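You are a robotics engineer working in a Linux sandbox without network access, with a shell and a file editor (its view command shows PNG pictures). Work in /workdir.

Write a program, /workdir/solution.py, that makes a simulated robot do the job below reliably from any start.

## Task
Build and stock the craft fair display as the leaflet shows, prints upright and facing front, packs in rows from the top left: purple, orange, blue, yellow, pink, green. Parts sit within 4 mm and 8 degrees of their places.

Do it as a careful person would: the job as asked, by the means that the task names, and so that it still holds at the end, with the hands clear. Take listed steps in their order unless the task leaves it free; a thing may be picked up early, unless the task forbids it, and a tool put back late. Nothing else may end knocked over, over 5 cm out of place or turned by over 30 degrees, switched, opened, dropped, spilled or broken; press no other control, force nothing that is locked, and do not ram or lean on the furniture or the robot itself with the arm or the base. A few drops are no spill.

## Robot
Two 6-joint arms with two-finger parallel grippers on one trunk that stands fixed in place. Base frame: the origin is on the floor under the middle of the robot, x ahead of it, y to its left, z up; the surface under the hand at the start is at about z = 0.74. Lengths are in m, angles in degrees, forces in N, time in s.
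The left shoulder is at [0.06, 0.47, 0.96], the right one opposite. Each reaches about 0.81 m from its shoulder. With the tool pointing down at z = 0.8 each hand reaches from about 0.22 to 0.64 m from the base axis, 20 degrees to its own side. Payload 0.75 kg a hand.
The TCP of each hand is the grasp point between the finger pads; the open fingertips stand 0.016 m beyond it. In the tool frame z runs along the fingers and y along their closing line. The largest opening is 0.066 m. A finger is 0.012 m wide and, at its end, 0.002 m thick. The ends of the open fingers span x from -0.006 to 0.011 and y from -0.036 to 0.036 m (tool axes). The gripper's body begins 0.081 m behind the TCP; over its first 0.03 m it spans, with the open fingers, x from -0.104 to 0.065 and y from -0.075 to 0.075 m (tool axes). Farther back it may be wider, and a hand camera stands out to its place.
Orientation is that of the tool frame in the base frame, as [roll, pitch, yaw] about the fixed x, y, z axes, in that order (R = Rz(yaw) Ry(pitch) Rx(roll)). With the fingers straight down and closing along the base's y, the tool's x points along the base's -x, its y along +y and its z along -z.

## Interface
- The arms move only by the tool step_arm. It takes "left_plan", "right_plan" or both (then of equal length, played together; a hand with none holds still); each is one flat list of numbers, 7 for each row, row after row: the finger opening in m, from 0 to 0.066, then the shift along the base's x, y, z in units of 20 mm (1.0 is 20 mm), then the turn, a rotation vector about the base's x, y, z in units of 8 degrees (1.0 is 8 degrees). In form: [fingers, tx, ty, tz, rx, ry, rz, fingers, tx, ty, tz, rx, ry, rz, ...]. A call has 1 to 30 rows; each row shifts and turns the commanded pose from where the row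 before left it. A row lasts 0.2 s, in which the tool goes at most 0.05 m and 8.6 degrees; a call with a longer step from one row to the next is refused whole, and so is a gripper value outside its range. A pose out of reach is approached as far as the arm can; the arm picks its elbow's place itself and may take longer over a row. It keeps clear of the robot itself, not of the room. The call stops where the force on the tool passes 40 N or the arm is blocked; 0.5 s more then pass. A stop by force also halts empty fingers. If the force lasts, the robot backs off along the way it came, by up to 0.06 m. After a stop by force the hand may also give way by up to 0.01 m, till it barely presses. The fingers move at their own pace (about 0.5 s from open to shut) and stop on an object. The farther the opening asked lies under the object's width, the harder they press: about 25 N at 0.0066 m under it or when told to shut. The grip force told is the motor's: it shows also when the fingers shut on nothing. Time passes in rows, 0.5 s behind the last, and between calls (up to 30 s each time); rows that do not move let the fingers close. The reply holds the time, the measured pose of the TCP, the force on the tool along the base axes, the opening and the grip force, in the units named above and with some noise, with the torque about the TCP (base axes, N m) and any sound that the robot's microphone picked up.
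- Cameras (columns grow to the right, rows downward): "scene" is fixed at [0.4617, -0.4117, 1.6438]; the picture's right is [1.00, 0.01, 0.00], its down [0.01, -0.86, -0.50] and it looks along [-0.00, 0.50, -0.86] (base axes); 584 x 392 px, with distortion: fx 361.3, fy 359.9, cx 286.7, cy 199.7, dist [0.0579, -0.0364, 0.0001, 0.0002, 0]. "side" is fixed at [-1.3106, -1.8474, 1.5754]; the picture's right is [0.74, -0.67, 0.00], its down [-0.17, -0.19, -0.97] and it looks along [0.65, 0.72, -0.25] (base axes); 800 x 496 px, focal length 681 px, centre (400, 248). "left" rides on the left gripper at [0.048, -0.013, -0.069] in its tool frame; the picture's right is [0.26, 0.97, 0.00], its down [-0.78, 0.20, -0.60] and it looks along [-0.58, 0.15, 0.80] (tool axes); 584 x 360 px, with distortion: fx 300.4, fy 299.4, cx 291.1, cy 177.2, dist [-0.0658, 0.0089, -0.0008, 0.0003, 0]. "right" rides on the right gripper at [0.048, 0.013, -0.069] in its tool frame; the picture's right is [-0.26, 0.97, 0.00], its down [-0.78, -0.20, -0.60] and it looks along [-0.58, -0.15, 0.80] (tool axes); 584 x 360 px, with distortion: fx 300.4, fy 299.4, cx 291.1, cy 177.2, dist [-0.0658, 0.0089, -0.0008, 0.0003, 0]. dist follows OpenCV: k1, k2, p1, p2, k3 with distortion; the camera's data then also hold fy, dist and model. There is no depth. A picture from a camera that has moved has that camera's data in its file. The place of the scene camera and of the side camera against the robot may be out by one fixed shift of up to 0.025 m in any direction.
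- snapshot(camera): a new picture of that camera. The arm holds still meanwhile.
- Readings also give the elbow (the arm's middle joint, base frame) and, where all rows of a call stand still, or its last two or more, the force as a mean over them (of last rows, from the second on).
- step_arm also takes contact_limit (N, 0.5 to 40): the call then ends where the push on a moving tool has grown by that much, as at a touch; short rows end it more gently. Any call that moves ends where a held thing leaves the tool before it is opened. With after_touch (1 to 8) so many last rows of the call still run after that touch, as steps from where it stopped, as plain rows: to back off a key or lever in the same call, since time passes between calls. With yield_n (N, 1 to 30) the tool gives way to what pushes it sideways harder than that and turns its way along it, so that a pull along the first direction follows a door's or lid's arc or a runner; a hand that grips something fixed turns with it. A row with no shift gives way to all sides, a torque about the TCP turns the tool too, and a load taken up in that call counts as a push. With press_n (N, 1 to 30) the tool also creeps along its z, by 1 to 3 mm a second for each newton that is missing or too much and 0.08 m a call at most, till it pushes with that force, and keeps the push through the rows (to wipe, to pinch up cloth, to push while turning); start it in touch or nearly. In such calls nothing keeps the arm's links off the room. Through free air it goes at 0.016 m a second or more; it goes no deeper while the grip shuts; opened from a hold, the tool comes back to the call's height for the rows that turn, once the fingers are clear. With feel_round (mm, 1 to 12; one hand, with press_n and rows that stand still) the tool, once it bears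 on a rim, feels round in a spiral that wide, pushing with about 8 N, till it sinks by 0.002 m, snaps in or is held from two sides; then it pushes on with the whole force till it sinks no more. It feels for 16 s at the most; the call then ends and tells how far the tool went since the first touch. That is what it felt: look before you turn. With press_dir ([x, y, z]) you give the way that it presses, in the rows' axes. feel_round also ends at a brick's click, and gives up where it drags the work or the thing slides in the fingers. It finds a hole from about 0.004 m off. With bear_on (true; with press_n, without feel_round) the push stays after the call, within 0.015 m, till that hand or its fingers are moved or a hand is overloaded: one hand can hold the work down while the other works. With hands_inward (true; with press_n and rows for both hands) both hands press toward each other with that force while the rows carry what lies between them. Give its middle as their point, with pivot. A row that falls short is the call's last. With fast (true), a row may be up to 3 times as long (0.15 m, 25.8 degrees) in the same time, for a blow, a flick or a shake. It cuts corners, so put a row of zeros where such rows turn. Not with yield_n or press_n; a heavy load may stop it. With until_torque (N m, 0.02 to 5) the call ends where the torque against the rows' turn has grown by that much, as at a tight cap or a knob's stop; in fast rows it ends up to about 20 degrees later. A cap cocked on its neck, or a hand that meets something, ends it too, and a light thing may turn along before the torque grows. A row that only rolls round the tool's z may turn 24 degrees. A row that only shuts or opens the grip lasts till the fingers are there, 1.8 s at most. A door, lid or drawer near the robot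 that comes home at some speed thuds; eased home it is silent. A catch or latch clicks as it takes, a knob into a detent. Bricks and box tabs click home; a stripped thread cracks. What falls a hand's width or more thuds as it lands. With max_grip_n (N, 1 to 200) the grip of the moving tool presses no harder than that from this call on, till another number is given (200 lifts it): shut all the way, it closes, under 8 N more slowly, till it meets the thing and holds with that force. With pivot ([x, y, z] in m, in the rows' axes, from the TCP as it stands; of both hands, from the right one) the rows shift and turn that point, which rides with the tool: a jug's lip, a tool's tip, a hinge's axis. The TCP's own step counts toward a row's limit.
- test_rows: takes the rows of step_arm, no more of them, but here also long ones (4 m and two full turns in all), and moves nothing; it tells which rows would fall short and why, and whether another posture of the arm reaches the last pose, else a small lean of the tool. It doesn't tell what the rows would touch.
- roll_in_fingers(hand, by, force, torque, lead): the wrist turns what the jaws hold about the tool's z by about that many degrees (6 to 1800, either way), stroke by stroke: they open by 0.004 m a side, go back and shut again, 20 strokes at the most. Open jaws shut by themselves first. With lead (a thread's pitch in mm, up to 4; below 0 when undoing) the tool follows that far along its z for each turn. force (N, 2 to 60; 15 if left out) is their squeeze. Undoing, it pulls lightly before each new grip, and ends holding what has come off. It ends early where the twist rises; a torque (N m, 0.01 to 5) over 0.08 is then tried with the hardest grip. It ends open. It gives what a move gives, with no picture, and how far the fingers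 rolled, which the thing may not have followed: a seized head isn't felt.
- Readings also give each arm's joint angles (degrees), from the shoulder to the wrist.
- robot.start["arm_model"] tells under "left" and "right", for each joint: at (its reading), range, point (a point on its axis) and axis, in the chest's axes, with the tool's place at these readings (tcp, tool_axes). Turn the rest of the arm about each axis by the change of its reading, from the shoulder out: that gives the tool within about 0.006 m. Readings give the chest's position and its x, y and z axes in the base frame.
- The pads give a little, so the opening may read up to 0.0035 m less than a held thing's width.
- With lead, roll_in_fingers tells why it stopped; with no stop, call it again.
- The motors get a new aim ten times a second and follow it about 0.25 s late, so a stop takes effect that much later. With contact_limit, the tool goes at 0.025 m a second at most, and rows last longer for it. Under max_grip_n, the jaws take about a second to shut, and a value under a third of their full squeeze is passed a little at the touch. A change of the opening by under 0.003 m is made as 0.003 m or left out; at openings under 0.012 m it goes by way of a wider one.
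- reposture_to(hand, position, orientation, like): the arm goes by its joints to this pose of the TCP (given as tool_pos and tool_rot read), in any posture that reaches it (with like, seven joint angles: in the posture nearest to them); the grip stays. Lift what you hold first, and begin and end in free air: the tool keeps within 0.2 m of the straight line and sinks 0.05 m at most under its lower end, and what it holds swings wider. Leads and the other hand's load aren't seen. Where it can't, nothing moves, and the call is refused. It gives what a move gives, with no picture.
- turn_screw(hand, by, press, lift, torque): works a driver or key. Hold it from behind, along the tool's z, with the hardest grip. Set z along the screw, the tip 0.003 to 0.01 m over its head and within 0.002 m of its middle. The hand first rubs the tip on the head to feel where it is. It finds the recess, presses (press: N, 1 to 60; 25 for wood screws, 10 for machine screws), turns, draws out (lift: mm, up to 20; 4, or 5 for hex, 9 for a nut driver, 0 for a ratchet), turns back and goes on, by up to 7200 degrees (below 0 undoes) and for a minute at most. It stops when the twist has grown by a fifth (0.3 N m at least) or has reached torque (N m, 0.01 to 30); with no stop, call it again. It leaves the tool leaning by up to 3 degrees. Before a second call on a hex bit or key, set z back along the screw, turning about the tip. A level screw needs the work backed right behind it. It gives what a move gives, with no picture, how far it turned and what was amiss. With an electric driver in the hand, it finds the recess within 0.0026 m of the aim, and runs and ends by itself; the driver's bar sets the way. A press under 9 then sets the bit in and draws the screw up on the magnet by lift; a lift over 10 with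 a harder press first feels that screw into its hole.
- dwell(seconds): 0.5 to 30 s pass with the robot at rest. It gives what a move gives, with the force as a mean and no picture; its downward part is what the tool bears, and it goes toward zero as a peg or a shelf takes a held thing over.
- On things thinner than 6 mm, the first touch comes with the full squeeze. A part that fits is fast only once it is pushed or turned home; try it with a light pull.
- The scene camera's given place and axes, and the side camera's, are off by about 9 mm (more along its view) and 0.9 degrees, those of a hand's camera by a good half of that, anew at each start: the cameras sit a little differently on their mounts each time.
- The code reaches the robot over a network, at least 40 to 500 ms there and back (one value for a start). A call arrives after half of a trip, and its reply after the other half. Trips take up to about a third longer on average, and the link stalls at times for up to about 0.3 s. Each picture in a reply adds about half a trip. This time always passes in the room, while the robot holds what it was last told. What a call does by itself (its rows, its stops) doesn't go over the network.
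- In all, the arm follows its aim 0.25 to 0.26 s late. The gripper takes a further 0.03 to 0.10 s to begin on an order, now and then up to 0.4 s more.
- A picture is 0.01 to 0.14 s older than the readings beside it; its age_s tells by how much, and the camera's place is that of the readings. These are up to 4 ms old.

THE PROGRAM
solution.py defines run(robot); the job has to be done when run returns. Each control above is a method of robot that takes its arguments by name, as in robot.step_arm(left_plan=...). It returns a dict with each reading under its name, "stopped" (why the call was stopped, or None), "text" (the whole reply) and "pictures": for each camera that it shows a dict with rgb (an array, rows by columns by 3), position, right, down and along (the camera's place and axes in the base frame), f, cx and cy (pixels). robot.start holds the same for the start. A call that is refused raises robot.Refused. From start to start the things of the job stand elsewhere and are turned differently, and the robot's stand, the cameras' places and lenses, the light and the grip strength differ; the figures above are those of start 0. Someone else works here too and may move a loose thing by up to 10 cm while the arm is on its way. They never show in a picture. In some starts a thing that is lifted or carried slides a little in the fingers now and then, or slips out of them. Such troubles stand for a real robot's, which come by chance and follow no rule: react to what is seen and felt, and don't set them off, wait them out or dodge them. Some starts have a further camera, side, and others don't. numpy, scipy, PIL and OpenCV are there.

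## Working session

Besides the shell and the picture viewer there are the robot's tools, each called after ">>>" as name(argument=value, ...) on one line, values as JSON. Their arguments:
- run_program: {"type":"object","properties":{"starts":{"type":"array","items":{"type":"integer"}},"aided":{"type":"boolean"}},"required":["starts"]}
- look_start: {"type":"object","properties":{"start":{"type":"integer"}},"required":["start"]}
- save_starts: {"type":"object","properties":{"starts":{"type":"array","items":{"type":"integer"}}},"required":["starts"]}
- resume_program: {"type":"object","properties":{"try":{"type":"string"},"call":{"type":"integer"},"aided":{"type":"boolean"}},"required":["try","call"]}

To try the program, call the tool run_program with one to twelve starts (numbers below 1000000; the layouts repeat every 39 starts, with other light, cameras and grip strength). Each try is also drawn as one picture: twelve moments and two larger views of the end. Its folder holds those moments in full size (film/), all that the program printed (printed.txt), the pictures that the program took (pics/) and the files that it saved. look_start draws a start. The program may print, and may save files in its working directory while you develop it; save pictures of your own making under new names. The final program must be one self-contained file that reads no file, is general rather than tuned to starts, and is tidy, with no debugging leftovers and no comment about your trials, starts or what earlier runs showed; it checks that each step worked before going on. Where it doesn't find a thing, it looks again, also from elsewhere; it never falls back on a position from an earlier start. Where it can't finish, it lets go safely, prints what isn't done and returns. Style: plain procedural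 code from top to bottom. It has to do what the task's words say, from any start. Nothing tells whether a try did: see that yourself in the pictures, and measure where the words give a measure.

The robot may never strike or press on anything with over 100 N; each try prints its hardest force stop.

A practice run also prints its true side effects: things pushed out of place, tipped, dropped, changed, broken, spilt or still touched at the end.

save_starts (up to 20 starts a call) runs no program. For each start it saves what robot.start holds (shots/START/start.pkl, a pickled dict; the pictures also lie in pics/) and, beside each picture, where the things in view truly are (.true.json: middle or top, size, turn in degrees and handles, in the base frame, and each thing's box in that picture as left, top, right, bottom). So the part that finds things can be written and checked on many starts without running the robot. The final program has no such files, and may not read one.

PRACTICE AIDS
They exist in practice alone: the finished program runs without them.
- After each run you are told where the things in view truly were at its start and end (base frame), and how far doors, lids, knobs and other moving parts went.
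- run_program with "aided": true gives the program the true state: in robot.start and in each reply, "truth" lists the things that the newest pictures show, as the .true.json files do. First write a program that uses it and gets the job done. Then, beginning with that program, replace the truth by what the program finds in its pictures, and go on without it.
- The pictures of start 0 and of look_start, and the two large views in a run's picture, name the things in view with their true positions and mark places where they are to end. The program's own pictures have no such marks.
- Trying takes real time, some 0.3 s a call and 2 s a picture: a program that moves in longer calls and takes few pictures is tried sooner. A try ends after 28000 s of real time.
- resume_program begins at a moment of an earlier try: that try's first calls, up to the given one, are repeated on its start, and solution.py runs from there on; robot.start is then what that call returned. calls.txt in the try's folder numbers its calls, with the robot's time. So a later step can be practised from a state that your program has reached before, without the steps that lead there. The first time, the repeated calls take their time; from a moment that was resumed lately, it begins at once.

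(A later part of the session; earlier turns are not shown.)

>>> run_program(starts=[45,41,43,47,19,48,50,51,53,54,55,56], aided=true)

```text
start 45: the program ran to its end; ended at 583 s after 237 calls; force stops 0; side effects: none; picture: runs/025_start45/film.png
truly, at the start (base frame, m): stepped side middle [0.461, -0.049, 0.831], turned -90.0 degrees; stepped side middle [0.461, -0.097, 0.831], turned -90.0 degrees; slotted shelf middle [0.599, 0.535, 0.75], turned -90.0 degrees; slotted shelf middle [0.385, 0.468, 0.759], turned -90.0 degrees; slotted shelf middle [0.476, 0.55, 0.759], turned 78.0 degrees; navy sign middle [0.53, 0.466, 0.782], turned -90.0 degrees; pink sticker pack middle [0.52, -0.159, 0.781], turned -90.0 degrees; green sticker pack middle [0.33, -0.237, 0.781], turned -90.0 degrees; blue sticker pack middle [0.52, -0.237, 0.781], turned -90.0 degrees; yellow sticker pack middle [0.425, -0.159, 0.781], turned -90.0 degrees; purple sticker pack middle [0.33, -0.159, 0.781], turned -90.0 degrees; orange sticker pack middle [0.425, -0.237, 0.781], turned -90.0 degrees; price tag middle [0.315, 0.286, 0.78], turned -90.0 degrees; purple tester spray middle [0.57, 0.019, 0.799], turned -24.0 degrees; blue mask filter middle [0.69, -0.62, 0.903], its own corners [[0.645, -0.564, 0.903], [0.655, -0.683, 0.903], [0.735, -0.676, 0.903], [0.725, -0.557, 0.903]], 100% lying open; display base middle [0.445, 0.156, 0.755], turned -90.0 degrees
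truly, at the end (base frame, m): stepped side middle [0.445, 0.241, 0.831], turned -90.0 degrees; stepped side middle [0.445, 0.071, 0.831], turned -90.0 degrees; slotted shelf middle [0.599, 0.535, 0.75], turned -90.0 degrees; slotted shelf middle [0.396, 0.156, 0.78], turned -90.0 degrees; slotted shelf middle [0.476, 0.55, 0.759], turned 78.0 degrees; navy sign middle [0.53, 0.466, 0.782], turned -90.0 degrees; pink sticker pack middle [0.52, -0.159, 0.781], turned -90.0 degrees; green sticker pack middle [0.33, -0.237, 0.781], turned -90.0 degrees; blue sticker pack middle [0.52, -0.237, 0.781], turned -90.0 degrees; yellow sticker pack middle [0.425, -0.159, 0.781], turned -90.0 degrees; purple sticker pack middle [0.33, -0.159, 0.781], turned -90.0 degrees; orange sticker pack middle [0.425, -0.237, 0.781], turned -90.0 degrees; price tag middle [0.315, 0.286, 0.78], turned -90.0 degrees; purple tester spray middle [0.57, 0.019, 0.799], turned -22.0 degrees; display board middle [0.415, 0.156, 0.752], turned -90.0 degrees; display base middle [0.445, 0.156, 0.755], turned -90.0 degrees
left side: the side 1 has slipped out
left side: no free way for the left arm
left side: stopped: out of reach
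right side: the side 2 has slipped out
bottom shelf: the shelf 2 has slipped out
enough
sim 583 s, real 1363 s, cpu 218 s, from 05:24:34, calls 234, done 3

start 41: the program ran to its end; ended at 539 s after 261 calls; force stops 0; side effects: none; picture: runs/025_start41/film.png
truly, at the start (base frame, m): stepped side middle [0.511, -0.149, 0.831], turned -90.0 degrees; stepped side middle [0.511, -0.197, 0.831], turned -90.0 degrees; slotted shelf middle [0.38, 0.37, 0.759], turned -88.0 degrees; slotted shelf middle [0.325, 0.27, 0.759], turned -95.0 degrees; slotted shelf middle [0.469, 0.467, 0.759], turned -103.0 degrees; navy sign middle [0.58, 0.366, 0.782], turned -90.0 degrees; pink sticker pack middle [0.57, -0.259, 0.781], turned -90.0 degrees; green sticker pack middle [0.38, -0.337, 0.781], turned -90.0 degrees; blue sticker pack middle [0.57, -0.337, 0.781], turned -90.0 degrees; yellow sticker pack middle [0.475, -0.259, 0.781], turned -90.0 degrees; purple sticker pack middle [0.38, -0.259, 0.781], turned -90.0 degrees; orange sticker pack middle [0.475, -0.337, 0.781], turned -90.0 degrees; price tag middle [0.365, 0.186, 0.78], turned -90.0 degrees; purple tester spray middle [0.354, 0.05, 0.799], turned -18.0 degrees; display board middle [0.465, 0.056, 0.752], turned -90.0 degrees; display base middle [0.495, 0.056, 0.755], turned -90.0 degrees
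truly, at the end (base frame, m): stepped side middle [0.496, 0.14, 0.831], turned -90.0 degrees; stepped side middle [0.496, -0.03, 0.831], turned -90.0 degrees; slotted shelf middle [0.38, 0.37, 0.759], turned -88.0 degrees; slotted shelf middle [0.325, 0.27, 0.759], turned -95.0 degrees; slotted shelf middle [0.448, 0.055, 0.78], turned -90.0 degrees; navy sign middle [0.58, 0.366, 0.782], turned -90.0 degrees; pink sticker pack middle [0.57, -0.259, 0.781], turned -90.0 degrees; green sticker pack middle [0.38, -0.337, 0.781], turned -90.0 degrees; blue sticker pack middle [0.57, -0.337, 0.781], turned -90.0 degrees; yellow sticker pack middle [0.475, -0.259, 0.781], turned -90.0 degrees; purple sticker pack middle [0.38, -0.259, 0.781], turned -90.0 degrees; orange sticker pack middle [0.475, -0.337, 0.781], turned -90.0 degrees; price tag middle [0.365, 0.186, 0.78], turned -90.0 degrees; purple tester spray middle [0.354, 0.05, 0.799], turned -18.0 degrees; display base middle [0.495, 0.056, 0.755], turned -90.0 degrees; display board middle [0.465, 0.056, 0.752], turned -90.0 degrees
left side: stopped: DEV DROP
right side: the side 2 has slipped out
bottom shelf: the shelf 2 has slipped out
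bottom shelf: the shelf 2 does not go in
enough
sim 539 s, real 1342 s, cpu 190 s, from 05:25:00, calls 258, done 3

start 43: the program ran to its end; ended at 442 s after 167 calls; force stops 0; side effects: none; picture: runs/025_start43/film.png
truly, at the start (base frame, m): stepped side middle [0.511, -0.149, 0.831], turned -90.0 degrees; stepped side middle [0.511, -0.197, 0.831], turned -90.0 degrees; slotted shelf middle [0.349, 0.371, 0.759], turned 75.0 degrees; slotted shelf middle [0.545, 0.411, 0.759], turned 90.0 degrees; slotted shelf middle [0.623, 0.444, 0.759], turned -95.0 degrees; navy sign middle [0.58, 0.366, 0.782], turned -90.0 degrees; pink sticker pack middle [0.57, -0.259, 0.781], turned -90.0 degrees; green sticker pack middle [0.38, -0.337, 0.781], turned -90.0 degrees; blue sticker pack middle [0.57, -0.337, 0.781], turned -90.0 degrees; yellow sticker pack middle [0.475, -0.259, 0.781], turned -90.0 degrees; purple sticker pack middle [0.38, -0.259, 0.781], turned -90.0 degrees; orange sticker pack middle [0.475, -0.337, 0.781], turned -90.0 degrees; price tag middle [0.365, 0.186, 0.78], turned -90.0 degrees; purple tester spray middle [0.357, -0.11, 0.799], turned -170.0 degrees; display base middle [0.495, 0.056, 0.755], turned -90.0 degrees; display board middle [0.465, 0.056, 0.752], turned -90.0 degrees
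truly, at the end (base frame, m): stepped side middle [0.496, -0.029, 0.831], turned -90.0 degrees; stepped side middle [0.496, 0.141, 0.831], turned -90.0 degrees; slotted shelf middle [0.4, 0.233, 0.759], turned 83.0 degrees; slotted shelf middle [0.545, 0.411, 0.759], turned 90.0 degrees; slotted shelf middle [0.448, 0.055, 0.78], turned -90.0 degrees; navy sign middle [0.58, 0.366, 0.782], turned -90.0 degrees; pink sticker pack middle [0.568, -0.26, 0.781], turned -90.0 degrees; green sticker pack middle [0.38, -0.337, 0.781], turned -90.0 degrees; blue sticker pack middle [0.57, -0.337, 0.781], turned -90.0 degrees; yellow sticker pack middle [0.475, -0.259, 0.781], turned -90.0 degrees; purple sticker pack middle [0.38, -0.259, 0.781], turned -90.0 degrees; orange sticker pack middle [0.475, -0.337, 0.781], turned -90.0 degrees; price tag middle [0.365, 0.186, 0.78], turned -90.0 degrees; purple tester spray middle [0.357, -0.11, 0.799], turned -170.0 degrees; display base middle [0.495, 0.056, 0.755], turned -90.0 degrees; display board middle [0.465, 0.056, 0.752], turned -90.0 degrees
left side: the side 2 has slipped out
right side: stopped: DEV DROP
bottom shelf: the shelf 2 has slipped out
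enough
sim 441 s, real 1111 s, cpu 168 s, from 05:25:05, calls 164, done 3

start 47: the program ran to its end; ended at 446 s after 164 calls; force stops 0; side effects: none; picture: runs/025_start47/film.png
truly, at the start (base frame, m): stepped side middle [0.511, -0.149, 0.831], turned -90.0 degrees; stepped side middle [0.511, -0.197, 0.831], turned -90.0 degrees; slotted shelf middle [0.38, 0.37, 0.759], turned -88.0 degrees; slotted shelf middle [0.321, 0.362, 0.759], turned -91.0 degrees; slotted shelf middle [0.498, 0.353, 0.759], turned -57.0 degrees; navy sign middle [0.58, 0.366, 0.782], turned -90.0 degrees; pink sticker pack middle [0.57, -0.259, 0.781], turned -90.0 degrees; green sticker pack middle [0.38, -0.337, 0.781], turned -90.0 degrees; blue sticker pack middle [0.57, -0.337, 0.781], turned -90.0 degrees; yellow sticker pack middle [0.475, -0.259, 0.781], turned -90.0 degrees; purple sticker pack middle [0.38, -0.259, 0.781], turned -90.0 degrees; orange sticker pack middle [0.475, -0.337, 0.781], turned -90.0 degrees; price tag middle [0.365, 0.186, 0.78], turned -90.0 degrees; purple tester spray middle [0.325, -0.35, 0.799], turned 17.0 degrees; display board middle [0.465, 0.056, 0.752], turned -90.0 degrees; display base middle [0.495, 0.056, 0.755], turned -90.0 degrees
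truly, at the end (base frame, m): stepped side middle [0.496, 0.141, 0.831], turned -90.0 degrees; stepped side middle [0.496, -0.029, 0.831], turned -90.0 degrees; slotted shelf middle [0.38, 0.37, 0.759], turned -88.0 degrees; slotted shelf middle [0.321, 0.362, 0.759], turned -91.0 degrees; slotted shelf middle [0.447, 0.055, 0.78], turned -90.0 degrees; navy sign middle [0.58, 0.366, 0.782], turned -90.0 degrees; pink sticker pack middle [0.57, -0.259, 0.781], turned -90.0 degrees; green sticker pack middle [0.38, -0.337, 0.781], turned -90.0 degrees; blue sticker pack middle [0.57, -0.337, 0.781], turned -90.0 degrees; yellow sticker pack middle [0.475, -0.259, 0.781], turned -90.0 degrees; purple sticker pack middle [0.38, -0.259, 0.781], turned -90.0 degrees; orange sticker pack middle [0.475, -0.337, 0.781], turned -90.0 degrees; price tag middle [0.365, 0.186, 0.78], turned -90.0 degrees; purple tester spray middle [0.325, -0.35, 0.799], turned 17.0 degrees; display base middle [0.495, 0.056, 0.755], turned -90.0 degrees; display board middle [0.465, 0.056, 0.752], turned -90.0 degrees
left side: the side 1 has slipped out
right side: stopped: DEV DROP
bottom shelf: the shelf 1 has slipped out
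enough
sim 445 s, real 1147 s, cpu 173 s, from 05:24:12, calls 161, done 3

start 19: the program ran to its end; ended at 376 s after 142 calls; force stops 0; side effects: none; picture: runs/025_start19/film.png
truly, at the start (base frame, m): stepped side middle [0.511, -0.099, 0.831], turned -90.0 degrees; stepped side middle [0.511, -0.147, 0.831], turned -90.0 degrees; slotted shelf middle [0.364, 0.474, 0.759], turned 100.0 degrees; slotted shelf middle [0.434, 0.466, 0.759], turned 88.0 degrees; slotted shelf middle [0.49, 0.416, 0.759], turned -92.0 degrees; navy sign middle [0.58, 0.416, 0.782], turned -90.0 degrees; pink sticker pack middle [0.57, -0.209, 0.781], turned -90.0 degrees; green sticker pack middle [0.38, -0.287, 0.781], turned -90.0 degrees; blue sticker pack middle [0.57, -0.287, 0.781], turned -90.0 degrees; yellow sticker pack middle [0.475, -0.209, 0.781], turned -90.0 degrees; purple sticker pack middle [0.38, -0.209, 0.781], turned -90.0 degrees; orange sticker pack middle [0.475, -0.287, 0.781], turned -90.0 degrees; price tag middle [0.365, 0.236, 0.78], turned -90.0 degrees; purple tester spray middle [0.338, 0.063, 0.799], turned -65.0 degrees; display board middle [0.465, 0.106, 0.752], turned -90.0 degrees; display base middle [0.495, 0.106, 0.755], turned -90.0 degrees
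truly, at the end (base frame, m): stepped side middle [0.496, 0.19, 0.831], turned -90.0 degrees; stepped side middle [0.495, 0.02, 0.831], turned -90.0 degrees; slotted shelf middle [0.364, 0.474, 0.759], turned 100.0 degrees; slotted shelf middle [0.447, 0.105, 0.78], turned 90.0 degrees; slotted shelf middle [0.49, 0.416, 0.759], turned -92.0 degrees; navy sign middle [0.58, 0.416, 0.782], turned -90.0 degrees; pink sticker pack middle [0.57, -0.209, 0.781], turned -90.0 degrees; green sticker pack middle [0.38, -0.287, 0.781], turned -90.0 degrees; blue sticker pack middle [0.57, -0.287, 0.781], turned -90.0 degrees; yellow sticker pack middle [0.475, -0.209, 0.781], turned -90.0 degrees; purple sticker pack middle [0.38, -0.209, 0.781], turned -90.0 degrees; orange sticker pack middle [0.475, -0.287, 0.781], turned -90.0 degrees; price tag middle [0.365, 0.236, 0.78], turned -90.0 degrees; purple tester spray middle [0.338, 0.063, 0.799], turned -65.0 degrees; display base middle [0.494, 0.105, 0.755], turned -90.0 degrees; display board middle [0.465, 0.106, 0.752], turned -90.0 degrees
left side: stopped: DEV DROP
right side: stopped: DEV DROP
bottom shelf: the shelf 3 has slipped out
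enough
sim 374 s, real 952 s, cpu 130 s, from 05:24:33, calls 139, done 3

start 48: the program ran to its end; ended at 406 s after 150 calls; force stops 0; side effects: none; picture: runs/025_start48/film.png
truly, at the start (base frame, m): stepped side middle [0.511, -0.149, 0.831], turned -90.0 degrees; stepped side middle [0.511, -0.197, 0.831], turned -90.0 degrees; slotted shelf middle [0.337, 0.373, 0.759], turned 65.0 degrees; slotted shelf middle [0.426, 0.433, 0.759], turned 89.0 degrees; slotted shelf middle [0.648, 0.325, 0.75], turned 90.0 degrees; navy sign middle [0.58, 0.366, 0.782], turned -90.0 degrees; pink sticker pack middle [0.57, -0.259, 0.781], turned -90.0 degrees; green sticker pack middle [0.38, -0.337, 0.781], turned -90.0 degrees; blue sticker pack middle [0.57, -0.337, 0.781], turned -90.0 degrees; yellow sticker pack middle [0.475, -0.259, 0.781], turned -90.0 degrees; purple sticker pack middle [0.38, -0.259, 0.781], turned -90.0 degrees; orange sticker pack middle [0.475, -0.337, 0.781], turned -90.0 degrees; price tag middle [0.365, 0.186, 0.78], turned -90.0 degrees; purple tester spray middle [0.317, -0.276, 0.799], turned -115.0 degrees; display board middle [0.465, 0.056, 0.752], turned -90.0 degrees; display base middle [0.495, 0.056, 0.755], turned -90.0 degrees
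truly, at the end (base frame, m): stepped side middle [0.496, 0.141, 0.831], turned -90.0 degrees; stepped side middle [0.595, -0.082, 0.76], turned 21.0 degrees; slotted shelf middle [0.337, 0.373, 0.759], turned 65.0 degrees; slotted shelf middle [0.426, 0.433, 0.759], turned 89.0 degrees; slotted shelf middle [0.648, 0.325, 0.75], turned 90.0 degrees; navy sign middle [0.58, 0.366, 0.782], turned -90.0 degrees; pink sticker pack middle [0.57, -0.259, 0.781], turned -90.0 degrees; green sticker pack middle [0.38, -0.337, 0.781], turned -90.0 degrees; blue sticker pack middle [0.57, -0.337, 0.781], turned -90.0 degrees; yellow sticker pack middle [0.475, -0.259, 0.781], turned -90.0 degrees; purple sticker pack middle [0.38, -0.259, 0.781], turned -90.0 degrees; orange sticker pack middle [0.475, -0.337, 0.781], turned -90.0 degrees; price tag middle [0.365, 0.186, 0.78], turned -90.0 degrees; purple tester spray middle [0.317, -0.276, 0.799], turned -115.0 degrees
left side: the side 1 has slipped out
right side: the side 2 has slipped out
right side: the side 2 is not seen where it was
right side: the side 2 is not seen where it was
right side: the side 2 needs another grip
right side: the side 2 is not seen where it was
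Not done: right side, bottom shelf, middle shelf, top shelf, sign, purple pack, orange pack, blue pack, yellow pack, pink pack, green pack, tester spray, price tag
sim 406 s, real 1058 s, cpu 181 s, from 05:24:11, calls 148, done 1

start 50: the program ran to its end; ended at 456 s after 166 calls; force stops 0; side effects: none; picture: runs/025_start50/film.png
truly, at the start (base frame, m): stepped side middle [0.511, -0.149, 0.831], turned -90.0 degrees; stepped side middle [0.511, -0.197, 0.831], turned -90.0 degrees; slotted shelf middle [0.326, 0.423, 0.759], turned 55.0 degrees; slotted shelf middle [0.321, 0.138, 0.759], turned -81.0 degrees; slotted shelf middle [0.534, 0.429, 0.759], turned 88.0 degrees; navy sign middle [0.58, 0.366, 0.782], turned -90.0 degrees; pink sticker pack middle [0.57, -0.259, 0.781], turned -90.0 degrees; green sticker pack middle [0.38, -0.337, 0.781], turned -90.0 degrees; blue sticker pack middle [0.57, -0.337, 0.781], turned -90.0 degrees; yellow sticker pack middle [0.475, -0.259, 0.781], turned -90.0 degrees; purple sticker pack middle [0.38, -0.259, 0.781], turned -90.0 degrees; orange sticker pack middle [0.475, -0.337, 0.781], turned -90.0 degrees; price tag middle [0.365, 0.186, 0.78], turned -90.0 degrees; purple tester spray middle [0.324, -0.126, 0.799], turned -109.0 degrees; display board middle [0.465, 0.056, 0.752], turned -90.0 degrees; display base middle [0.495, 0.056, 0.755], turned -90.0 degrees
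truly, at the end (base frame, m): stepped side middle [0.496, -0.029, 0.831], turned -90.0 degrees; stepped side middle [0.495, 0.141, 0.831], turned -90.0 degrees; slotted shelf middle [0.447, 0.056, 0.78], turned 90.0 degrees; slotted shelf middle [0.321, 0.138, 0.759], turned -81.0 degrees; slotted shelf middle [0.534, 0.429, 0.759], turned 88.0 degrees; navy sign middle [0.58, 0.366, 0.782], turned -90.0 degrees; pink sticker pack middle [0.57, -0.26, 0.781], turned -90.0 degrees; green sticker pack middle [0.38, -0.337, 0.781], turned -90.0 degrees; blue sticker pack middle [0.57, -0.337, 0.781], turned -90.0 degrees; yellow sticker pack middle [0.475, -0.259, 0.781], turned -90.0 degrees; purple sticker pack middle [0.38, -0.259, 0.781], turned -90.0 degrees; orange sticker pack middle [0.475, -0.337, 0.781], turned -90.0 degrees; price tag middle [0.365, 0.186, 0.78], turned -90.0 degrees; purple tester spray middle [0.324, -0.126, 0.799], turned -109.0 degrees; display base middle [0.495, 0.056, 0.755], turned -90.0 degrees; display board middle [0.465, 0.056, 0.752], turned -90.0 degrees
left side: the side 2 has slipped out
right side: stopped: DEV DROP
bottom shelf: the shelf 2 has slipped out
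enough
sim 455 s, real 1136 s, cpu 178 s, from 05:24:37, calls 163, done 3

start 51: the program ran to its end; ended at 414 s after 181 calls; force stops 0; side effects: none; picture: runs/025_start51/film.png
truly, at the start (base frame, m): stepped side middle [0.511, -0.149, 0.831], turned -90.0 degrees; stepped side middle [0.511, -0.197, 0.831], turned -90.0 degrees; slotted shelf middle [0.544, 0.398, 0.759], turned -89.0 degrees; slotted shelf middle [0.435, 0.368, 0.759], turned -90.0 degrees; slotted shelf middle [0.333, 0.372, 0.759], turned -85.0 degrees; navy sign middle [0.58, 0.366, 0.782], turned -90.0 degrees; pink sticker pack middle [0.57, -0.259, 0.781], turned -90.0 degrees; green sticker pack middle [0.38, -0.337, 0.781], turned -90.0 degrees; blue sticker pack middle [0.57, -0.337, 0.781], turned -90.0 degrees; yellow sticker pack middle [0.475, -0.259, 0.781], turned -90.0 degrees; purple sticker pack middle [0.38, -0.259, 0.781], turned -90.0 degrees; orange sticker pack middle [0.475, -0.337, 0.781], turned -90.0 degrees; price tag middle [0.365, 0.186, 0.78], turned -90.0 degrees; purple tester spray middle [0.317, -0.329, 0.799], turned 50.0 degrees; display base middle [0.495, 0.056, 0.755], turned -90.0 degrees; display board middle [0.465, 0.056, 0.752], turned -90.0 degrees
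truly, at the end (base frame, m): stepped side middle [0.496, 0.141, 0.831], turned -90.0 degrees; stepped side middle [0.496, -0.029, 0.831], turned -90.0 degrees; slotted shelf middle [0.544, 0.398, 0.759], turned -89.0 degrees; slotted shelf middle [0.448, 0.056, 0.78], turned -90.0 degrees; slotted shelf middle [0.333, 0.372, 0.759], turned -85.0 degrees; navy sign middle [0.58, 0.366, 0.782], turned -90.0 degrees; pink sticker pack middle [0.57, -0.259, 0.781], turned -90.0 degrees; green sticker pack middle [0.38, -0.337, 0.781], turned -90.0 degrees; blue sticker pack middle [0.57, -0.337, 0.781], turned -90.0 degrees; yellow sticker pack middle [0.475, -0.259, 0.781], turned -90.0 degrees; purple sticker pack middle [0.38, -0.259, 0.781], turned -90.0 degrees; orange sticker pack middle [0.475, -0.337, 0.781], turned -90.0 degrees; price tag middle [0.365, 0.186, 0.78], turned -90.0 degrees; purple tester spray middle [0.317, -0.329, 0.799], turned 50.0 degrees; display base middle [0.495, 0.056, 0.755], turned -90.0 degrees; display board middle [0.465, 0.056, 0.752], turned -90.0 degrees
left side: stopped: DEV DROP
right side: the side 2 has slipped out
bottom shelf: the shelf 1 has slipped out
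enough
sim 414 s, real 1103 s, cpu 171 s, from 05:24:10, calls 178, done 3

start 53: the program ran to its end; ended at 417 s after 177 calls; force stops 0; side effects: none; picture: runs/025_start53/film.png
truly, at the start (base frame, m): stepped side middle [0.511, -0.149, 0.831], turned -90.0 degrees; stepped side middle [0.511, -0.197, 0.831], turned -90.0 degrees; slotted shelf middle [0.38, 0.37, 0.759], turned -88.0 degrees; slotted shelf middle [0.325, 0.365, 0.759], turned -85.0 degrees; slotted shelf middle [0.49, 0.366, 0.759], turned -92.0 degrees; navy sign middle [0.58, 0.366, 0.782], turned -90.0 degrees; pink sticker pack middle [0.57, -0.259, 0.781], turned -90.0 degrees; green sticker pack middle [0.38, -0.337, 0.781], turned -90.0 degrees; blue sticker pack middle [0.57, -0.337, 0.781], turned -90.0 degrees; yellow sticker pack middle [0.475, -0.259, 0.781], turned -90.0 degrees; purple sticker pack middle [0.38, -0.259, 0.781], turned -90.0 degrees; orange sticker pack middle [0.475, -0.337, 0.781], turned -90.0 degrees; price tag middle [0.365, 0.186, 0.78], turned -90.0 degrees; purple tester spray middle [0.319, -0.351, 0.799], turned -158.0 degrees; display board middle [0.465, 0.056, 0.752], turned -90.0 degrees; display base middle [0.495, 0.056, 0.755], turned -90.0 degrees
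truly, at the end (base frame, m): stepped side middle [0.495, 0.141, 0.831], turned -90.0 degrees; stepped side middle [0.495, -0.029, 0.831], turned -90.0 degrees; slotted shelf middle [0.38, 0.37, 0.759], turned -88.0 degrees; slotted shelf middle [0.325, 0.365, 0.759], turned -85.0 degrees; slotted shelf middle [0.447, 0.057, 0.78], turned -90.0 degrees; navy sign middle [0.58, 0.366, 0.782], turned -90.0 degrees; pink sticker pack middle [0.57, -0.259, 0.781], turned -90.0 degrees; green sticker pack middle [0.38, -0.337, 0.781], turned -90.0 degrees; blue sticker pack middle [0.57, -0.337, 0.781], turned -90.0 degrees; yellow sticker pack middle [0.475, -0.259, 0.781], turned -90.0 degrees; purple sticker pack middle [0.38, -0.259, 0.781], turned -90.0 degrees; orange sticker pack middle [0.475, -0.337, 0.781], turned -90.0 degrees; price tag middle [0.365, 0.186, 0.78], turned -90.0 degrees; purple tester spray middle [0.319, -0.351, 0.799], turned -158.0 degrees; display base middle [0.495, 0.056, 0.755], turned -90.0 degrees; display board middle [0.465, 0.056, 0.752], turned -90.0 degrees
left side: stopped: DEV DROP
right side: stopped: DEV DROP
bottom shelf: the shelf 1 has slipped out
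bottom shelf: something has been moved
enough
sim 416 s, real 1018 s, cpu 145 s, from 05:24:59, calls 174, done 3

start 54: the program ran to its end; ended at 305 s after 114 calls; force stops 0; side effects: none; picture: runs/025_start54/film.png
truly, at the start (base frame, m): stepped side middle [0.561, -0.149, 0.831], turned -90.0 degrees; stepped side middle [0.561, -0.197, 0.831], turned -90.0 degrees; slotted shelf middle [0.43, 0.37, 0.759], turned -88.0 degrees; slotted shelf middle [0.485, 0.368, 0.759], turned -90.0 degrees; slotted shelf middle [0.54, 0.366, 0.759], turned -92.0 degrees; navy sign middle [0.63, 0.366, 0.782], turned -90.0 degrees; pink sticker pack middle [0.62, -0.259, 0.781], turned -90.0 degrees; green sticker pack middle [0.43, -0.337, 0.781], turned -90.0 degrees; blue sticker pack middle [0.62, -0.337, 0.781], turned -90.0 degrees; yellow sticker pack middle [0.525, -0.259, 0.781], turned -90.0 degrees; purple sticker pack middle [0.43, -0.259, 0.781], turned -90.0 degrees; orange sticker pack middle [0.525, -0.337, 0.781], turned -90.0 degrees; price tag middle [0.415, 0.186, 0.78], turned -90.0 degrees; purple tester spray middle [0.39, -0.09, 0.799], turned -62.0 degrees; display board middle [0.515, 0.056, 0.752], turned -90.0 degrees; display base middle [0.545, 0.056, 0.755], turned -90.0 degrees
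truly, at the end (base frame, m): stepped side middle [0.546, 0.141, 0.831], turned -90.0 degrees; stepped side middle [0.774, -0.263, 0.743], turned -44.0 degrees; slotted shelf middle [0.43, 0.37, 0.759], turned -88.0 degrees; slotted shelf middle [0.485, 0.368, 0.759], turned -90.0 degrees; slotted shelf middle [0.54, 0.366, 0.759], turned -92.0 degrees; navy sign middle [0.63, 0.366, 0.782], turned -90.0 degrees; pink sticker pack middle [0.62, -0.259, 0.781], turned -90.0 degrees; green sticker pack middle [0.43, -0.337, 0.781], turned -90.0 degrees; blue sticker pack middle [0.62, -0.337, 0.781], turned -90.0 degrees; yellow sticker pack middle [0.525, -0.259, 0.781], turned -90.0 degrees; purple sticker pack middle [0.43, -0.259, 0.781], turned -90.0 degrees; orange sticker pack middle [0.525, -0.337, 0.781], turned -90.0 degrees; price tag middle [0.415, 0.186, 0.78], turned -90.0 degrees; purple tester spray middle [0.39, -0.09, 0.799], turned -62.0 degrees
left side: the side 2 has slipped out
right side: no way to take the part
right side: no way to take the part
right side: no way to take the part
right side: no way to take the part
right side: no way to take the part
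Not done: right side, bottom shelf, middle shelf, top shelf, sign, purple pack, orange pack, blue pack, yellow pack, pink pack, green pack, tester spray, price tag
sim 305 s, real 901 s, cpu 146 s, from 05:24:36, calls 113, done 1

start 55: the program ran to its end; ended at 588 s after 215 calls; force stops 0; side effects: none; picture: runs/025_start55/film.png
truly, at the start (base frame, m): stepped side middle [0.511, -0.149, 0.831], turned -90.0 degrees; stepped side middle [0.511, -0.197, 0.831], turned -90.0 degrees; slotted shelf middle [0.34, 0.365, 0.759], turned -77.0 degrees; slotted shelf middle [0.435, 0.368, 0.759], turned -90.0 degrees; slotted shelf middle [0.532, 0.424, 0.759], turned 102.0 degrees; navy sign middle [0.58, 0.366, 0.782], turned -90.0 degrees; pink sticker pack middle [0.57, -0.259, 0.781], turned -90.0 degrees; green sticker pack middle [0.38, -0.337, 0.781], turned -90.0 degrees; blue sticker pack middle [0.57, -0.337, 0.781], turned -90.0 degrees; yellow sticker pack middle [0.475, -0.259, 0.781], turned -90.0 degrees; purple sticker pack middle [0.38, -0.259, 0.781], turned -90.0 degrees; orange sticker pack middle [0.475, -0.337, 0.781], turned -90.0 degrees; price tag middle [0.365, 0.186, 0.78], turned -90.0 degrees; purple tester spray middle [0.32, 0.052, 0.799], turned 82.0 degrees; display board middle [0.465, 0.056, 0.752], turned -90.0 degrees; display base middle [0.495, 0.056, 0.755], turned -90.0 degrees
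truly, at the end (base frame, m): stepped side middle [0.496, 0.139, 0.832], turned -90.0 degrees; stepped side middle [0.496, -0.029, 0.831], turned -90.0 degrees; slotted shelf middle [0.34, 0.365, 0.759], turned -77.0 degrees; slotted shelf middle [0.448, 0.055, 0.78], turned -90.0 degrees; slotted shelf middle [0.532, 0.424, 0.759], turned 102.0 degrees; navy sign middle [0.58, 0.366, 0.782], turned -90.0 degrees; pink sticker pack middle [0.57, -0.259, 0.781], turned -90.0 degrees; green sticker pack middle [0.38, -0.337, 0.781], turned -90.0 degrees; blue sticker pack middle [0.57, -0.337, 0.781], turned -90.0 degrees; yellow sticker pack middle [0.475, -0.259, 0.781], turned -90.0 degrees; purple sticker pack middle [0.38, -0.259, 0.781], turned -90.0 degrees; orange sticker pack middle [0.475, -0.337, 0.781], turned -90.0 degrees; price tag middle [0.365, 0.186, 0.78], turned -90.0 degrees; purple tester spray middle [0.32, 0.052, 0.799], turned 82.0 degrees; display base middle [0.495, 0.056, 0.755], turned -90.0 degrees; display board middle [0.465, 0.056, 0.752], turned -90.0 degrees
left side: the side 1 has slipped out
left side: the side 1 has slipped out
right side: stopped: DEV DROP
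bottom shelf: the shelf 1 has slipped out
enough
sim 587 s, real 1333 s, cpu 214 s, from 05:24:12, calls 212, done 3

start 56: the program ran to its end; ended at 512 s after 195 calls; force stops 0; side effects: none; picture: runs/025_start56/film.png
truly, at the start (base frame, m): stepped side middle [0.561, -0.149, 0.831], turned -90.0 degrees; stepped side middle [0.561, -0.197, 0.831], turned -90.0 degrees; slotted shelf middle [0.395, 0.36, 0.759], turned 101.0 degrees; slotted shelf middle [0.521, 0.456, 0.759], turned 98.0 degrees; slotted shelf middle [0.582, 0.444, 0.759], turned -89.0 degrees; navy sign middle [0.63, 0.366, 0.782], turned -90.0 degrees; pink sticker pack middle [0.62, -0.259, 0.781], turned -90.0 degrees; green sticker pack middle [0.43, -0.337, 0.781], turned -90.0 degrees; blue sticker pack middle [0.62, -0.337, 0.781], turned -90.0 degrees; yellow sticker pack middle [0.525, -0.259, 0.781], turned -90.0 degrees; purple sticker pack middle [0.43, -0.259, 0.781], turned -90.0 degrees; orange sticker pack middle [0.525, -0.337, 0.781], turned -90.0 degrees; price tag middle [0.415, 0.186, 0.78], turned -90.0 degrees; purple tester spray middle [0.666, -0.272, 0.799], turned 121.0 degrees; display base middle [0.545, 0.056, 0.755], turned -90.0 degrees; display board middle [0.515, 0.056, 0.752], turned -90.0 degrees
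truly, at the end (base frame, m): stepped side middle [0.546, 0.141, 0.831], turned -90.0 degrees; stepped side middle [0.546, -0.029, 0.831], turned -90.0 degrees; slotted shelf middle [0.498, 0.056, 0.78], turned 90.0 degrees; slotted shelf middle [0.557, 0.389, 0.758], turned 94.0 degrees; slotted shelf middle [0.583, 0.444, 0.759], turned -88.0 degrees; navy sign middle [0.63, 0.366, 0.782], turned -90.0 degrees; pink sticker pack middle [0.62, -0.259, 0.781], turned -90.0 degrees; green sticker pack middle [0.43, -0.337, 0.781], turned -90.0 degrees; blue sticker pack middle [0.62, -0.337, 0.781], turned -90.0 degrees; yellow sticker pack middle [0.525, -0.259, 0.781], turned -90.0 degrees; purple sticker pack middle [0.43, -0.259, 0.781], turned -90.0 degrees; orange sticker pack middle [0.525, -0.337, 0.781], turned -90.0 degrees; price tag middle [0.415, 0.186, 0.78], turned -90.0 degrees; purple tester spray middle [0.666, -0.272, 0.799], turned 121.0 degrees; display base middle [0.545, 0.056, 0.755], turned -90.0 degrees; display board middle [0.515, 0.056, 0.752], turned -90.0 degrees
left side: stopped: DEV DROP
right side: the side 2 has slipped out
bottom shelf: the shelf 2 is not seen where it was
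bottom shelf: the shelf 3 has slipped out
enough
sim 511 s, real 1207 s, cpu 204 s, from 05:25:04, calls 192, done 3
```

```bash
cd /workdir; grep -v 'play n' runs/025_start48/log.txt | cut -c1-200 | awk '/DO_JOB right side/{f=1} f' | grep -v 'known .* [lr] \[.*\]$' | head -70; grep -n 'look#' runs/025_start48/log.txt | tail -32 | cut -c1-100
```

```text
 208.3 DO_JOB right side real 620
 208.3 PICK_UP side 2 right cost 3.6 lean0 sink0 w6 p[10  0 66] a[ 0.5   0.   -0.87] c[0.87 0.   0.5 ] real 624
 219.9        side 2 stored 0.82/34 at [  15.1 -253.     3.    -0.1   -0.2    0.1] moved [ 0.1 -0.  -0.  -0.1 -0.2  0.1]
 219.9        spray loose 1.00/1 at [-174.6 -325.     0.     0.7    0.  -113.6] moved [0. 0. 0. 0. 0. 0.]
 228.0 WILL DROP side 2 ['right', 2, 5.1000000000000005]
 228.0 PUT_IN right lean0 sink0 w6 p[10  0 67] a[ 0.5   0.   -0.86] c[0.86 0.   0.5 ] to [  0. -85.   3.] real 650
 234.8   STOPPED DEV DROP
 234.8 SETBACK in put_in the side 2 has slipped out
 234.8 SETBACK in do_job the side 2 has slipped out
 234.8 GET_CLEAR  real 661
 234.8 TAKE_STOCK
 248.2 LOOK_ROUND side 2 real 689
 283.4   stock 41s []
 283.4         side 2 loose [  57.9 -205.4   21.9] [142.3 -80.8 110.7]
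 283.4         shelf 1 loose [-69.1 376.9   1. ] [  0.5  -0.  178.5]
 283.4         shelf 2 loose [-158.   316.6    1. ] [ -0.2   0.  154.7]
 283.4         shelf 3 loose [142.5 269.7   1.4] [89.4 -0.1 -0.3]
 283.4         spray loose [-174.9 -325.    -0.2] [   0.3    0.2 -115.1]
 283.4 DO_JOB right side real 834
 283.4 PICK_UP side 2 right cost 21.0 lean0 sink9 w32 p[ 55 -12  79] a[0.   0.71 0.71] c[ 0.    0.71 -0.71] real 838
 318.8        side 2 loose 0.53/81 at [  57.9 -205.4   21.9  -92.9   31.   -19.1] moved [0. 0. 0. 0. 0. 0.]
 318.8 SETBACK in pick_up the side 2 is not seen where it was
 318.8 SETBACK in do_job the side 2 is not seen where it was
 318.8 GET_CLEAR  real 868
 318.8 TAKE_STOCK
 329.0        REFUTED side 2 loose 0.36/55
 329.0   stock 7s []
 329.0         side 2 loose [  57.9 -205.4   21.9] [142.3 -80.8 110.7]
 329.0         shelf 1 loose [-69.1 377.3   0.3] [  0.1   0.  178.5]
 329.0         shelf 2 loose [-157.2  316.7    0.4] [  2.5  -0.1 154.7]
 329.0         shelf 3 loose [142.  269.    1.7] [89.5 -0.1 -0.2]
 329.0         spray loose [-174.8 -325.2   -0.8] [   0.1    0.4 -115.4]
 329.0 DO_JOB right side real 892
 329.0 PICK_UP side 2 right cost 21.0 lean0 sink9 w32 p[ 55 -12  79] a[0.   0.71 0.71] c[ 0.    0.71 -0.71] real 894
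 341.0        side 2 loose 0.48/86 at [  57.9 -205.4   21.9  -92.9   31.   -19.1] moved [0. 0. 0. 0. 0. 0.]
 341.0 SETBACK in pick_up the side 2 is not seen where it was
 341.0 SETBACK in do_job the side 2 is not seen where it was
 341.0 GET_CLEAR  real 904
 341.0 TAKE_STOCK
 350.2        REFUTED side 2 loose 0.40/40
 350.2   stock 7s []
 350.2         side 2 loose [  57.3 -205.1   21.6] [140.5 -82.6 108.1]
 350.2         shelf 1 loose [-69.  377.1   0.6] [  0.2   0.1 178.5]
 350.2         shelf 2 loose [-158.   316.7    0.7] [ -0.4   0.2 154.8]
 350.2         shelf 3 loose [142.  269.1   1.7] [89.4 -0.  -0.1]
 350.2         spray loose [-174.8 -325.6    0.2] [  -0.6    0.3 -114.5]
 350.2 DO_JOB right side real 937
 350.2 PICK_UP side 2 right cost 18.8 lean0 sink9 w47 p[-10 -12  24] a[0.5  0.87 0.  ] c[-0.87  0.5   0.  ] real 938
 359.8        side 2 loose 0.87/139 at [  57.5 -205.2   22.3  -92.9   31.1  -19.1] moved [ 0.2 -0.8  0.  -1.6 -0.7  0.8]
 359.8 SETBACK in pick_up the side 2 needs another grip
 359.8 SETBACK in do_job the side 2 needs another grip
 359.8 GET_CLEAR  real 946
 359.8 TAKE_STOCK
 366.7        REFUTED side 2 loose 0.44/55
 370.9   stock 7s []
 370.9         side 2 loose [  58.2 -205.4   21.3] [138.9 -81.2 107.5]
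 370.9         shelf 1 loose [-68.2 376.8   1.6] [  2.5   0.1 178.4]
 370.9         shelf 2 loose [-157.9  317.     0.7] [ -0.6  -0.2 154.7]
 370.9         shelf 3 loose [142.  268.8   1.9] [89.4 -0.  -0.1]
 370.9         spray loose [-175.2 -325.2   -0.2] [  -0.1   -0.1 -115.5]
 370.9 DO_JOB right side real 987
 370.9 PICK_UP side 2 right cost 21.0 lean0 sink9 w32 p[ 55 -12  79] a[0.   0.71 0.71] c[ 0.    0.71 -0.71] real 988
 381.1        REFUTED side 2 loose 0.43/86
 381.1        side 2 loose 0.43/86 at [  58.2 -205.4   21.3  -92.2   30.7  -18.9] moved [0. 0. 0. 0. 0. 0.]
 381.1 SETBACK in pick_up the side 2 is not seen where it was
 381.1 SETBACK in do_job the side 2 is not seen where it was
 381.1 GET_CLEAR  real 998
 381.1 TAKE_STOCK
 394.2   stock 9s []
 394.2         side 2 loose [  57.7 -205.1   21.3] [136.7 -81.7 105. ]
138: 239.6   look#28 n93 0.2s known 0.69/644 r [ 0.1 -0.5 -0.6  0.  -0.1 -0. ]
141: 245.0   look#29 n95 0.2s known 0.96/405 l [ 0.5 -0.  -0.2  0.1 -0.   0. ]
142: 245.0   look#30 n96 0.2s known 0.85/658 r [-0.3 -0.5 -0.8  0.   0.  -0. ]
144: 248.2   look#31 n98 0.2s known 0.91/529 r [-0.8  0.  -0.7  0.   0.1  0. ]
148: 254.1   look#32 n100 0.2s known 0.85/372 l [ 0.2  0.1 -0.   0.  -0.  -0. ]
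150: 258.0   look#33 n102 0.3s known 0.88/495 l [ 0.9 -0.4  0.  -0.1  0.   0. ]
152: 260.6   look#34 n104 0.3s known 0.88/641 l [ 0.2 -0.2 -0.1 -0.1  0.  -0.1]
155: 271.1   look#35 n107 0.3s known 0.74/649 r [-0.   0.9 -0.7  0.   0.   0.1]
157: 274.0   look#36 n109 0.2s known 0.80/546 r [-0.7  0.6 -0.6  0.   0.1  0. ]
159: 279.9   look#37 n111 0.3s known 0.86/533 r [ 0.1 -0.2  0.3 -0.   0.   0.1]
161: 283.4   look#38 n113 0.2s known 0.75/517 r [ 0.1  0.4  0.2  0.1  0.1 -0. ]
171: 318.8   look#39 n115 0.5s known 1.00/65 r [-1.2 -0.3 -0.4  0.1 -0.  -0. ]
179: 323.2   look#40 n117 0.2s known 0.94/365 l [ 0.3 -0.1 -0.3  0.   0.1  0. ]
180: 323.2   look#41 n118 0.2s known 0.89/537 r [-0.8 -0.5 -0.2 -0.  -0.1 -0. ]
183: 329.0   look#42 n120 0.3s known 0.97/484 l [-0.   0.3 -0.1  0.   0.  -0. ]
184: 329.0   look#43 n121 0.3s known 0.87/590 r [-0.3 -0.2 -0.2 -0.1 -0.1  0.1]
195: 341.0   look#44 n123 0.5s known 1.00/62 r [-1.1 -0.3 -0.2  0.1  0.   0. ]
203: 346.6   look#45 n125 0.3s known 0.88/451 l [ 0.  -0.2 -0.1 -0.1  0.   0. ]
204: 346.6   look#46 n126 0.3s known 0.85/591 r [-0.1  0.4  0.6 -0.1 -0.   0.1]
207: 350.2   look#47 n128 0.2s known 0.97/193 l [ 0.1 -0.3  0.1 -0.   0.   0.1]
208: 350.2   look#48 n129 0.3s known 0.87/521 r [-0.   0.3 -0.   0.1 -0.   0. ]
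219: 359.8   look#49 n131 0.4s known 0.81/376 r [-0.2  0.5 -0.5  0.  -0.   0. ]
227: 366.7   look#50 n133 0.3s known 0.91/502 l [-0.1 -0.  -0.   0.  -0.  -0. ]
228: 366.7   look#51 n134 0.3s known 0.90/592 r [-0.3  0.6 -0.2 -0.1 -0.   0. ]
232: 370.9   look#52 n136 0.2s known 0.93/331 l [-0.   0.2  0.1  0.   0.  -0. ]
233: 370.9   look#53 n137 0.2s known 0.89/567 r [-0.1  0.3 -0.5  0.   0.   0. ]
243: 381.1   look#54 n139 0.5s known 1.00/65 r [-1.  -0.4 -0.1  0.1  0.   0. ]
252: 385.6   look#55 n141 0.3s known 0.98/497 l [-0.  -0.4 -0.  -0.   0.   0. ]
253: 385.6   look#56 n142 0.3s known 0.92/574 r [-1.  -0.8 -0.3 -0.1 -0.   0. ]
256: 390.5   look#57 n144 0.2s known 0.98/179 l [-0.1 -0.2  0.2 -0.1  0.1  0. ]
257: 390.5   look#58 n145 0.3s known 0.80/791 r [-0.  -0.  -0.2  0.1 -0.1  0. ]
259: 394.2   look#59 n147 0.2s known 0.96/236 l [ 0.1 -0.1 -0.  -0.   0.   0. ]
```

```bash
cd /workdir && grep -v 'play n' runs/025_start54/log.txt | cut -c1-200 | grep -v 'known .* [lr] \[.*\]$' | head -60
```

```text
  30.3 TAKE_STOCK
  30.3   stock 36s [('pack 1', 'stored', 'purple'), ('pack 2', 'stored', 'green'), ('pack 3', 'stored', 'yellow'), ('pack 4', 'stored', 'orange'), ('pack 5', 'stored', 'pink'), ('pack 6', 'stored', 'b
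  30.3         shelf 1 loose [ -5.  310.1   0. ] [  0.5  -0.2 178. ]
  30.3         shelf 2 loose [-60.1 312.1   0. ] [-0.3  0.2  0. ]
  30.3         shelf 3 loose [-115.1  314.2   -0.2] [ 0.  -0.1  2. ]
  30.3         spray loose [-158.3 -139.     0.2] [  0.2   0.6 -61.3]
  30.3 DO_JOB left side real 287
  30.3 PICK_UP side 2 right cost 16.4 lean0 sink0 w6 p[10  0 66] a[ 0.  0. -1.] c[-1.  0. -0.] real 299
  67.1        side 2 stored 0.85/113 at [  14.9 -253.     2.9   -0.1    0.1   -0.1] moved [-0.1  0.  -0.1 -0.1  0.1 -0.1]
  67.1        spray loose 0.00/0 at [-158.3 -139.     0.2    0.7   -0.1  -61.3] moved [0. 0. 0. 0. 0. 0.]
  75.6 WILL DROP side 2 ['right', 4, 5.0]
  75.6 HAND_OVER lean0 sink0 w6 p[-26   0  42] a[ 0.87  0.   -0.5 ] c[-0.5   0.   -0.87] at [-91. -61.  78.  21. -10. -26.] real 341
  75.6   SHORT right 3.1
  80.6   STOPPED DEV DROP
  80.6 SETBACK in hand_over the side 2 has slipped out
  80.6 SETBACK in do_job the side 2 has slipped out
  80.6 GET_CLEAR  real 349
  80.6 TAKE_STOCK
  93.7 LOOK_ROUND side 2 real 375
 124.2   stock 40s [('pack 1', 'stored', 'purple'), ('pack 2', 'stored', 'green'), ('pack 3', 'stored', 'yellow'), ('pack 4', 'stored', 'orange'), ('pack 5', 'stored', 'pink'), ('pack 6', 'stored', 'b
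 124.2         side 2 loose [ 152.3 -344.    -5.5] [86.9 90.  20.4]
 124.2         shelf 1 loose [ -4.9 310.   -0.1] [  0.3  -0.1 178. ]
 124.2         shelf 2 loose [-60.2 312.1   0. ] [0.2 0.1 0. ]
 124.2         shelf 3 loose [-115.4  314.1    0.2] [ 0.9 -0.   2. ]
 124.2         spray loose [-158.8 -139.1   -0.2] [ -0.2   0.  -61.6]
 124.2 DO_JOB left side real 558
 124.2 PICK_UP side 1 right cost 16.3 lean0 sink0 w6 p[-26   0  30] a[ 0.71  0.   -0.71] c[0.71 0.   0.71] real 573
 163.9        side 1 stored 0.48/25 at [  15. -205.    3.    0.    0.    0.] moved [0. 0. 0. 0. 0. 0.]
 163.9        side 2 loose 0.00/0 at [ 152.3 -344.    -5.5   60.2   81.9   81.8] moved [0. 0. 0. 0. 0. 0.]
 163.9        spray loose 1.00/9 at [-158.8 -139.1   -0.2   -0.1   -0.1  -61.6] moved [0. 0. 0. 0. 0. 0.]
 174.2 HAND_OVER lean0 sink0 w6 p[46  0 90] a[ 0.26  0.   -0.97] c[-0.97  0.   -0.26] at [-64.  -9.  93.  -9. -17.  11.] real 620
 181.0        side 1 held 0.82/164 at [-60.5  -6.9  93.9  -9.4 -16.7  11.4] moved [-0.4  0.6  0.2 -0.1  0.3  0.2] slip [ 0.   0.1 -0.2  0.1 -0.3 -0.1]
 192.8 PUT_IN left lean0 sink0 w6 p[46  0 91] a[ 0.25  0.   -0.97] c[-0.97  0.   -0.25] to [ 0. 85.  3.] real 653
 198.1        side 1 held 0.92/165 at [ 1.1 85.8 42.1 -0.1 -0.1 -0.3] moved [-0.3 -0.5 -0.3 -0.4 -0.1 -0.4] slip [ 0.5 -0.1  0.6  0.5 -0.4  0.3]
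 206.2        side 1 held 0.85/110 at [ 0.4 85.   2.8 -0.1  0.1 -0. ] moved [-0.7 -0.1  0.2 -0.1  0.6 -0. ] slip [ 0.3 -0.1  1.   0.5  0.2  0.2]
 211.2        side 1 placed 0.83/132 at [ 0.4 85.   2.8 -0.   0.1 -0. ] moved [-0.1 -0.   0.1  0.1 -0.  -0. ]
 211.2 DO_JOB right side real 692
 211.2 SETBACK in do_job no way to take the part
 211.2 GET_CLEAR  real 696
 211.2 TAKE_STOCK
 223.0   stock 7s []
 223.0         side 2 loose [ 152.6 -344.1   -5.7] [-109.2   89.8 -143.5]
 223.0         shelf 1 loose [ -5.  309.9   0.3] [  0.3  -0.  178. ]
 223.0         shelf 2 loose [-60.  312.    0.3] [-0.1  0.2  0. ]
 223.0         shelf 3 loose [-115.   314.1   -0.3] [-0.1  0.   2. ]
 223.0         spray loose [-158.9 -138.8   -0. ] [ -0.    0.3 -61.7]
 223.0 DO_JOB right side real 726
 223.0 SETBACK in do_job no way to take the part
 223.0 GET_CLEAR  real 733
 223.0 TAKE_STOCK
 246.8   stock 9s []
 246.8         side 2 loose [ 152.7 -344.    -6. ] [-137.6   89.7 -115. ]
 246.8         shelf 1 loose [ -6.4 309.8   1. ] [ -3.7  -0.  178. ]
 246.8         shelf 2 loose [-60.1 311.9   0.1] [ 0.1 -0.1  0. ]
 246.8         shelf 3 loose [-114.8  313.9    0.1] [-1.2 -0.2  2.1]
 246.8         spray loose [-159.2 -138.8   -0.1] [ -0.1   0.1 -61.5]
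 246.8 DO_JOB right side real 784
 246.8 SETBACK in do_job no way to take the part
 246.8 GET_CLEAR  real 793
 246.8 TAKE_STOCK
```

```bash
cd /workdir && OMP_NUM_THREADS=1 python rl.py 025_start48 '[39,43,49,35]' 2 1.1
```

```text
(no output)
```

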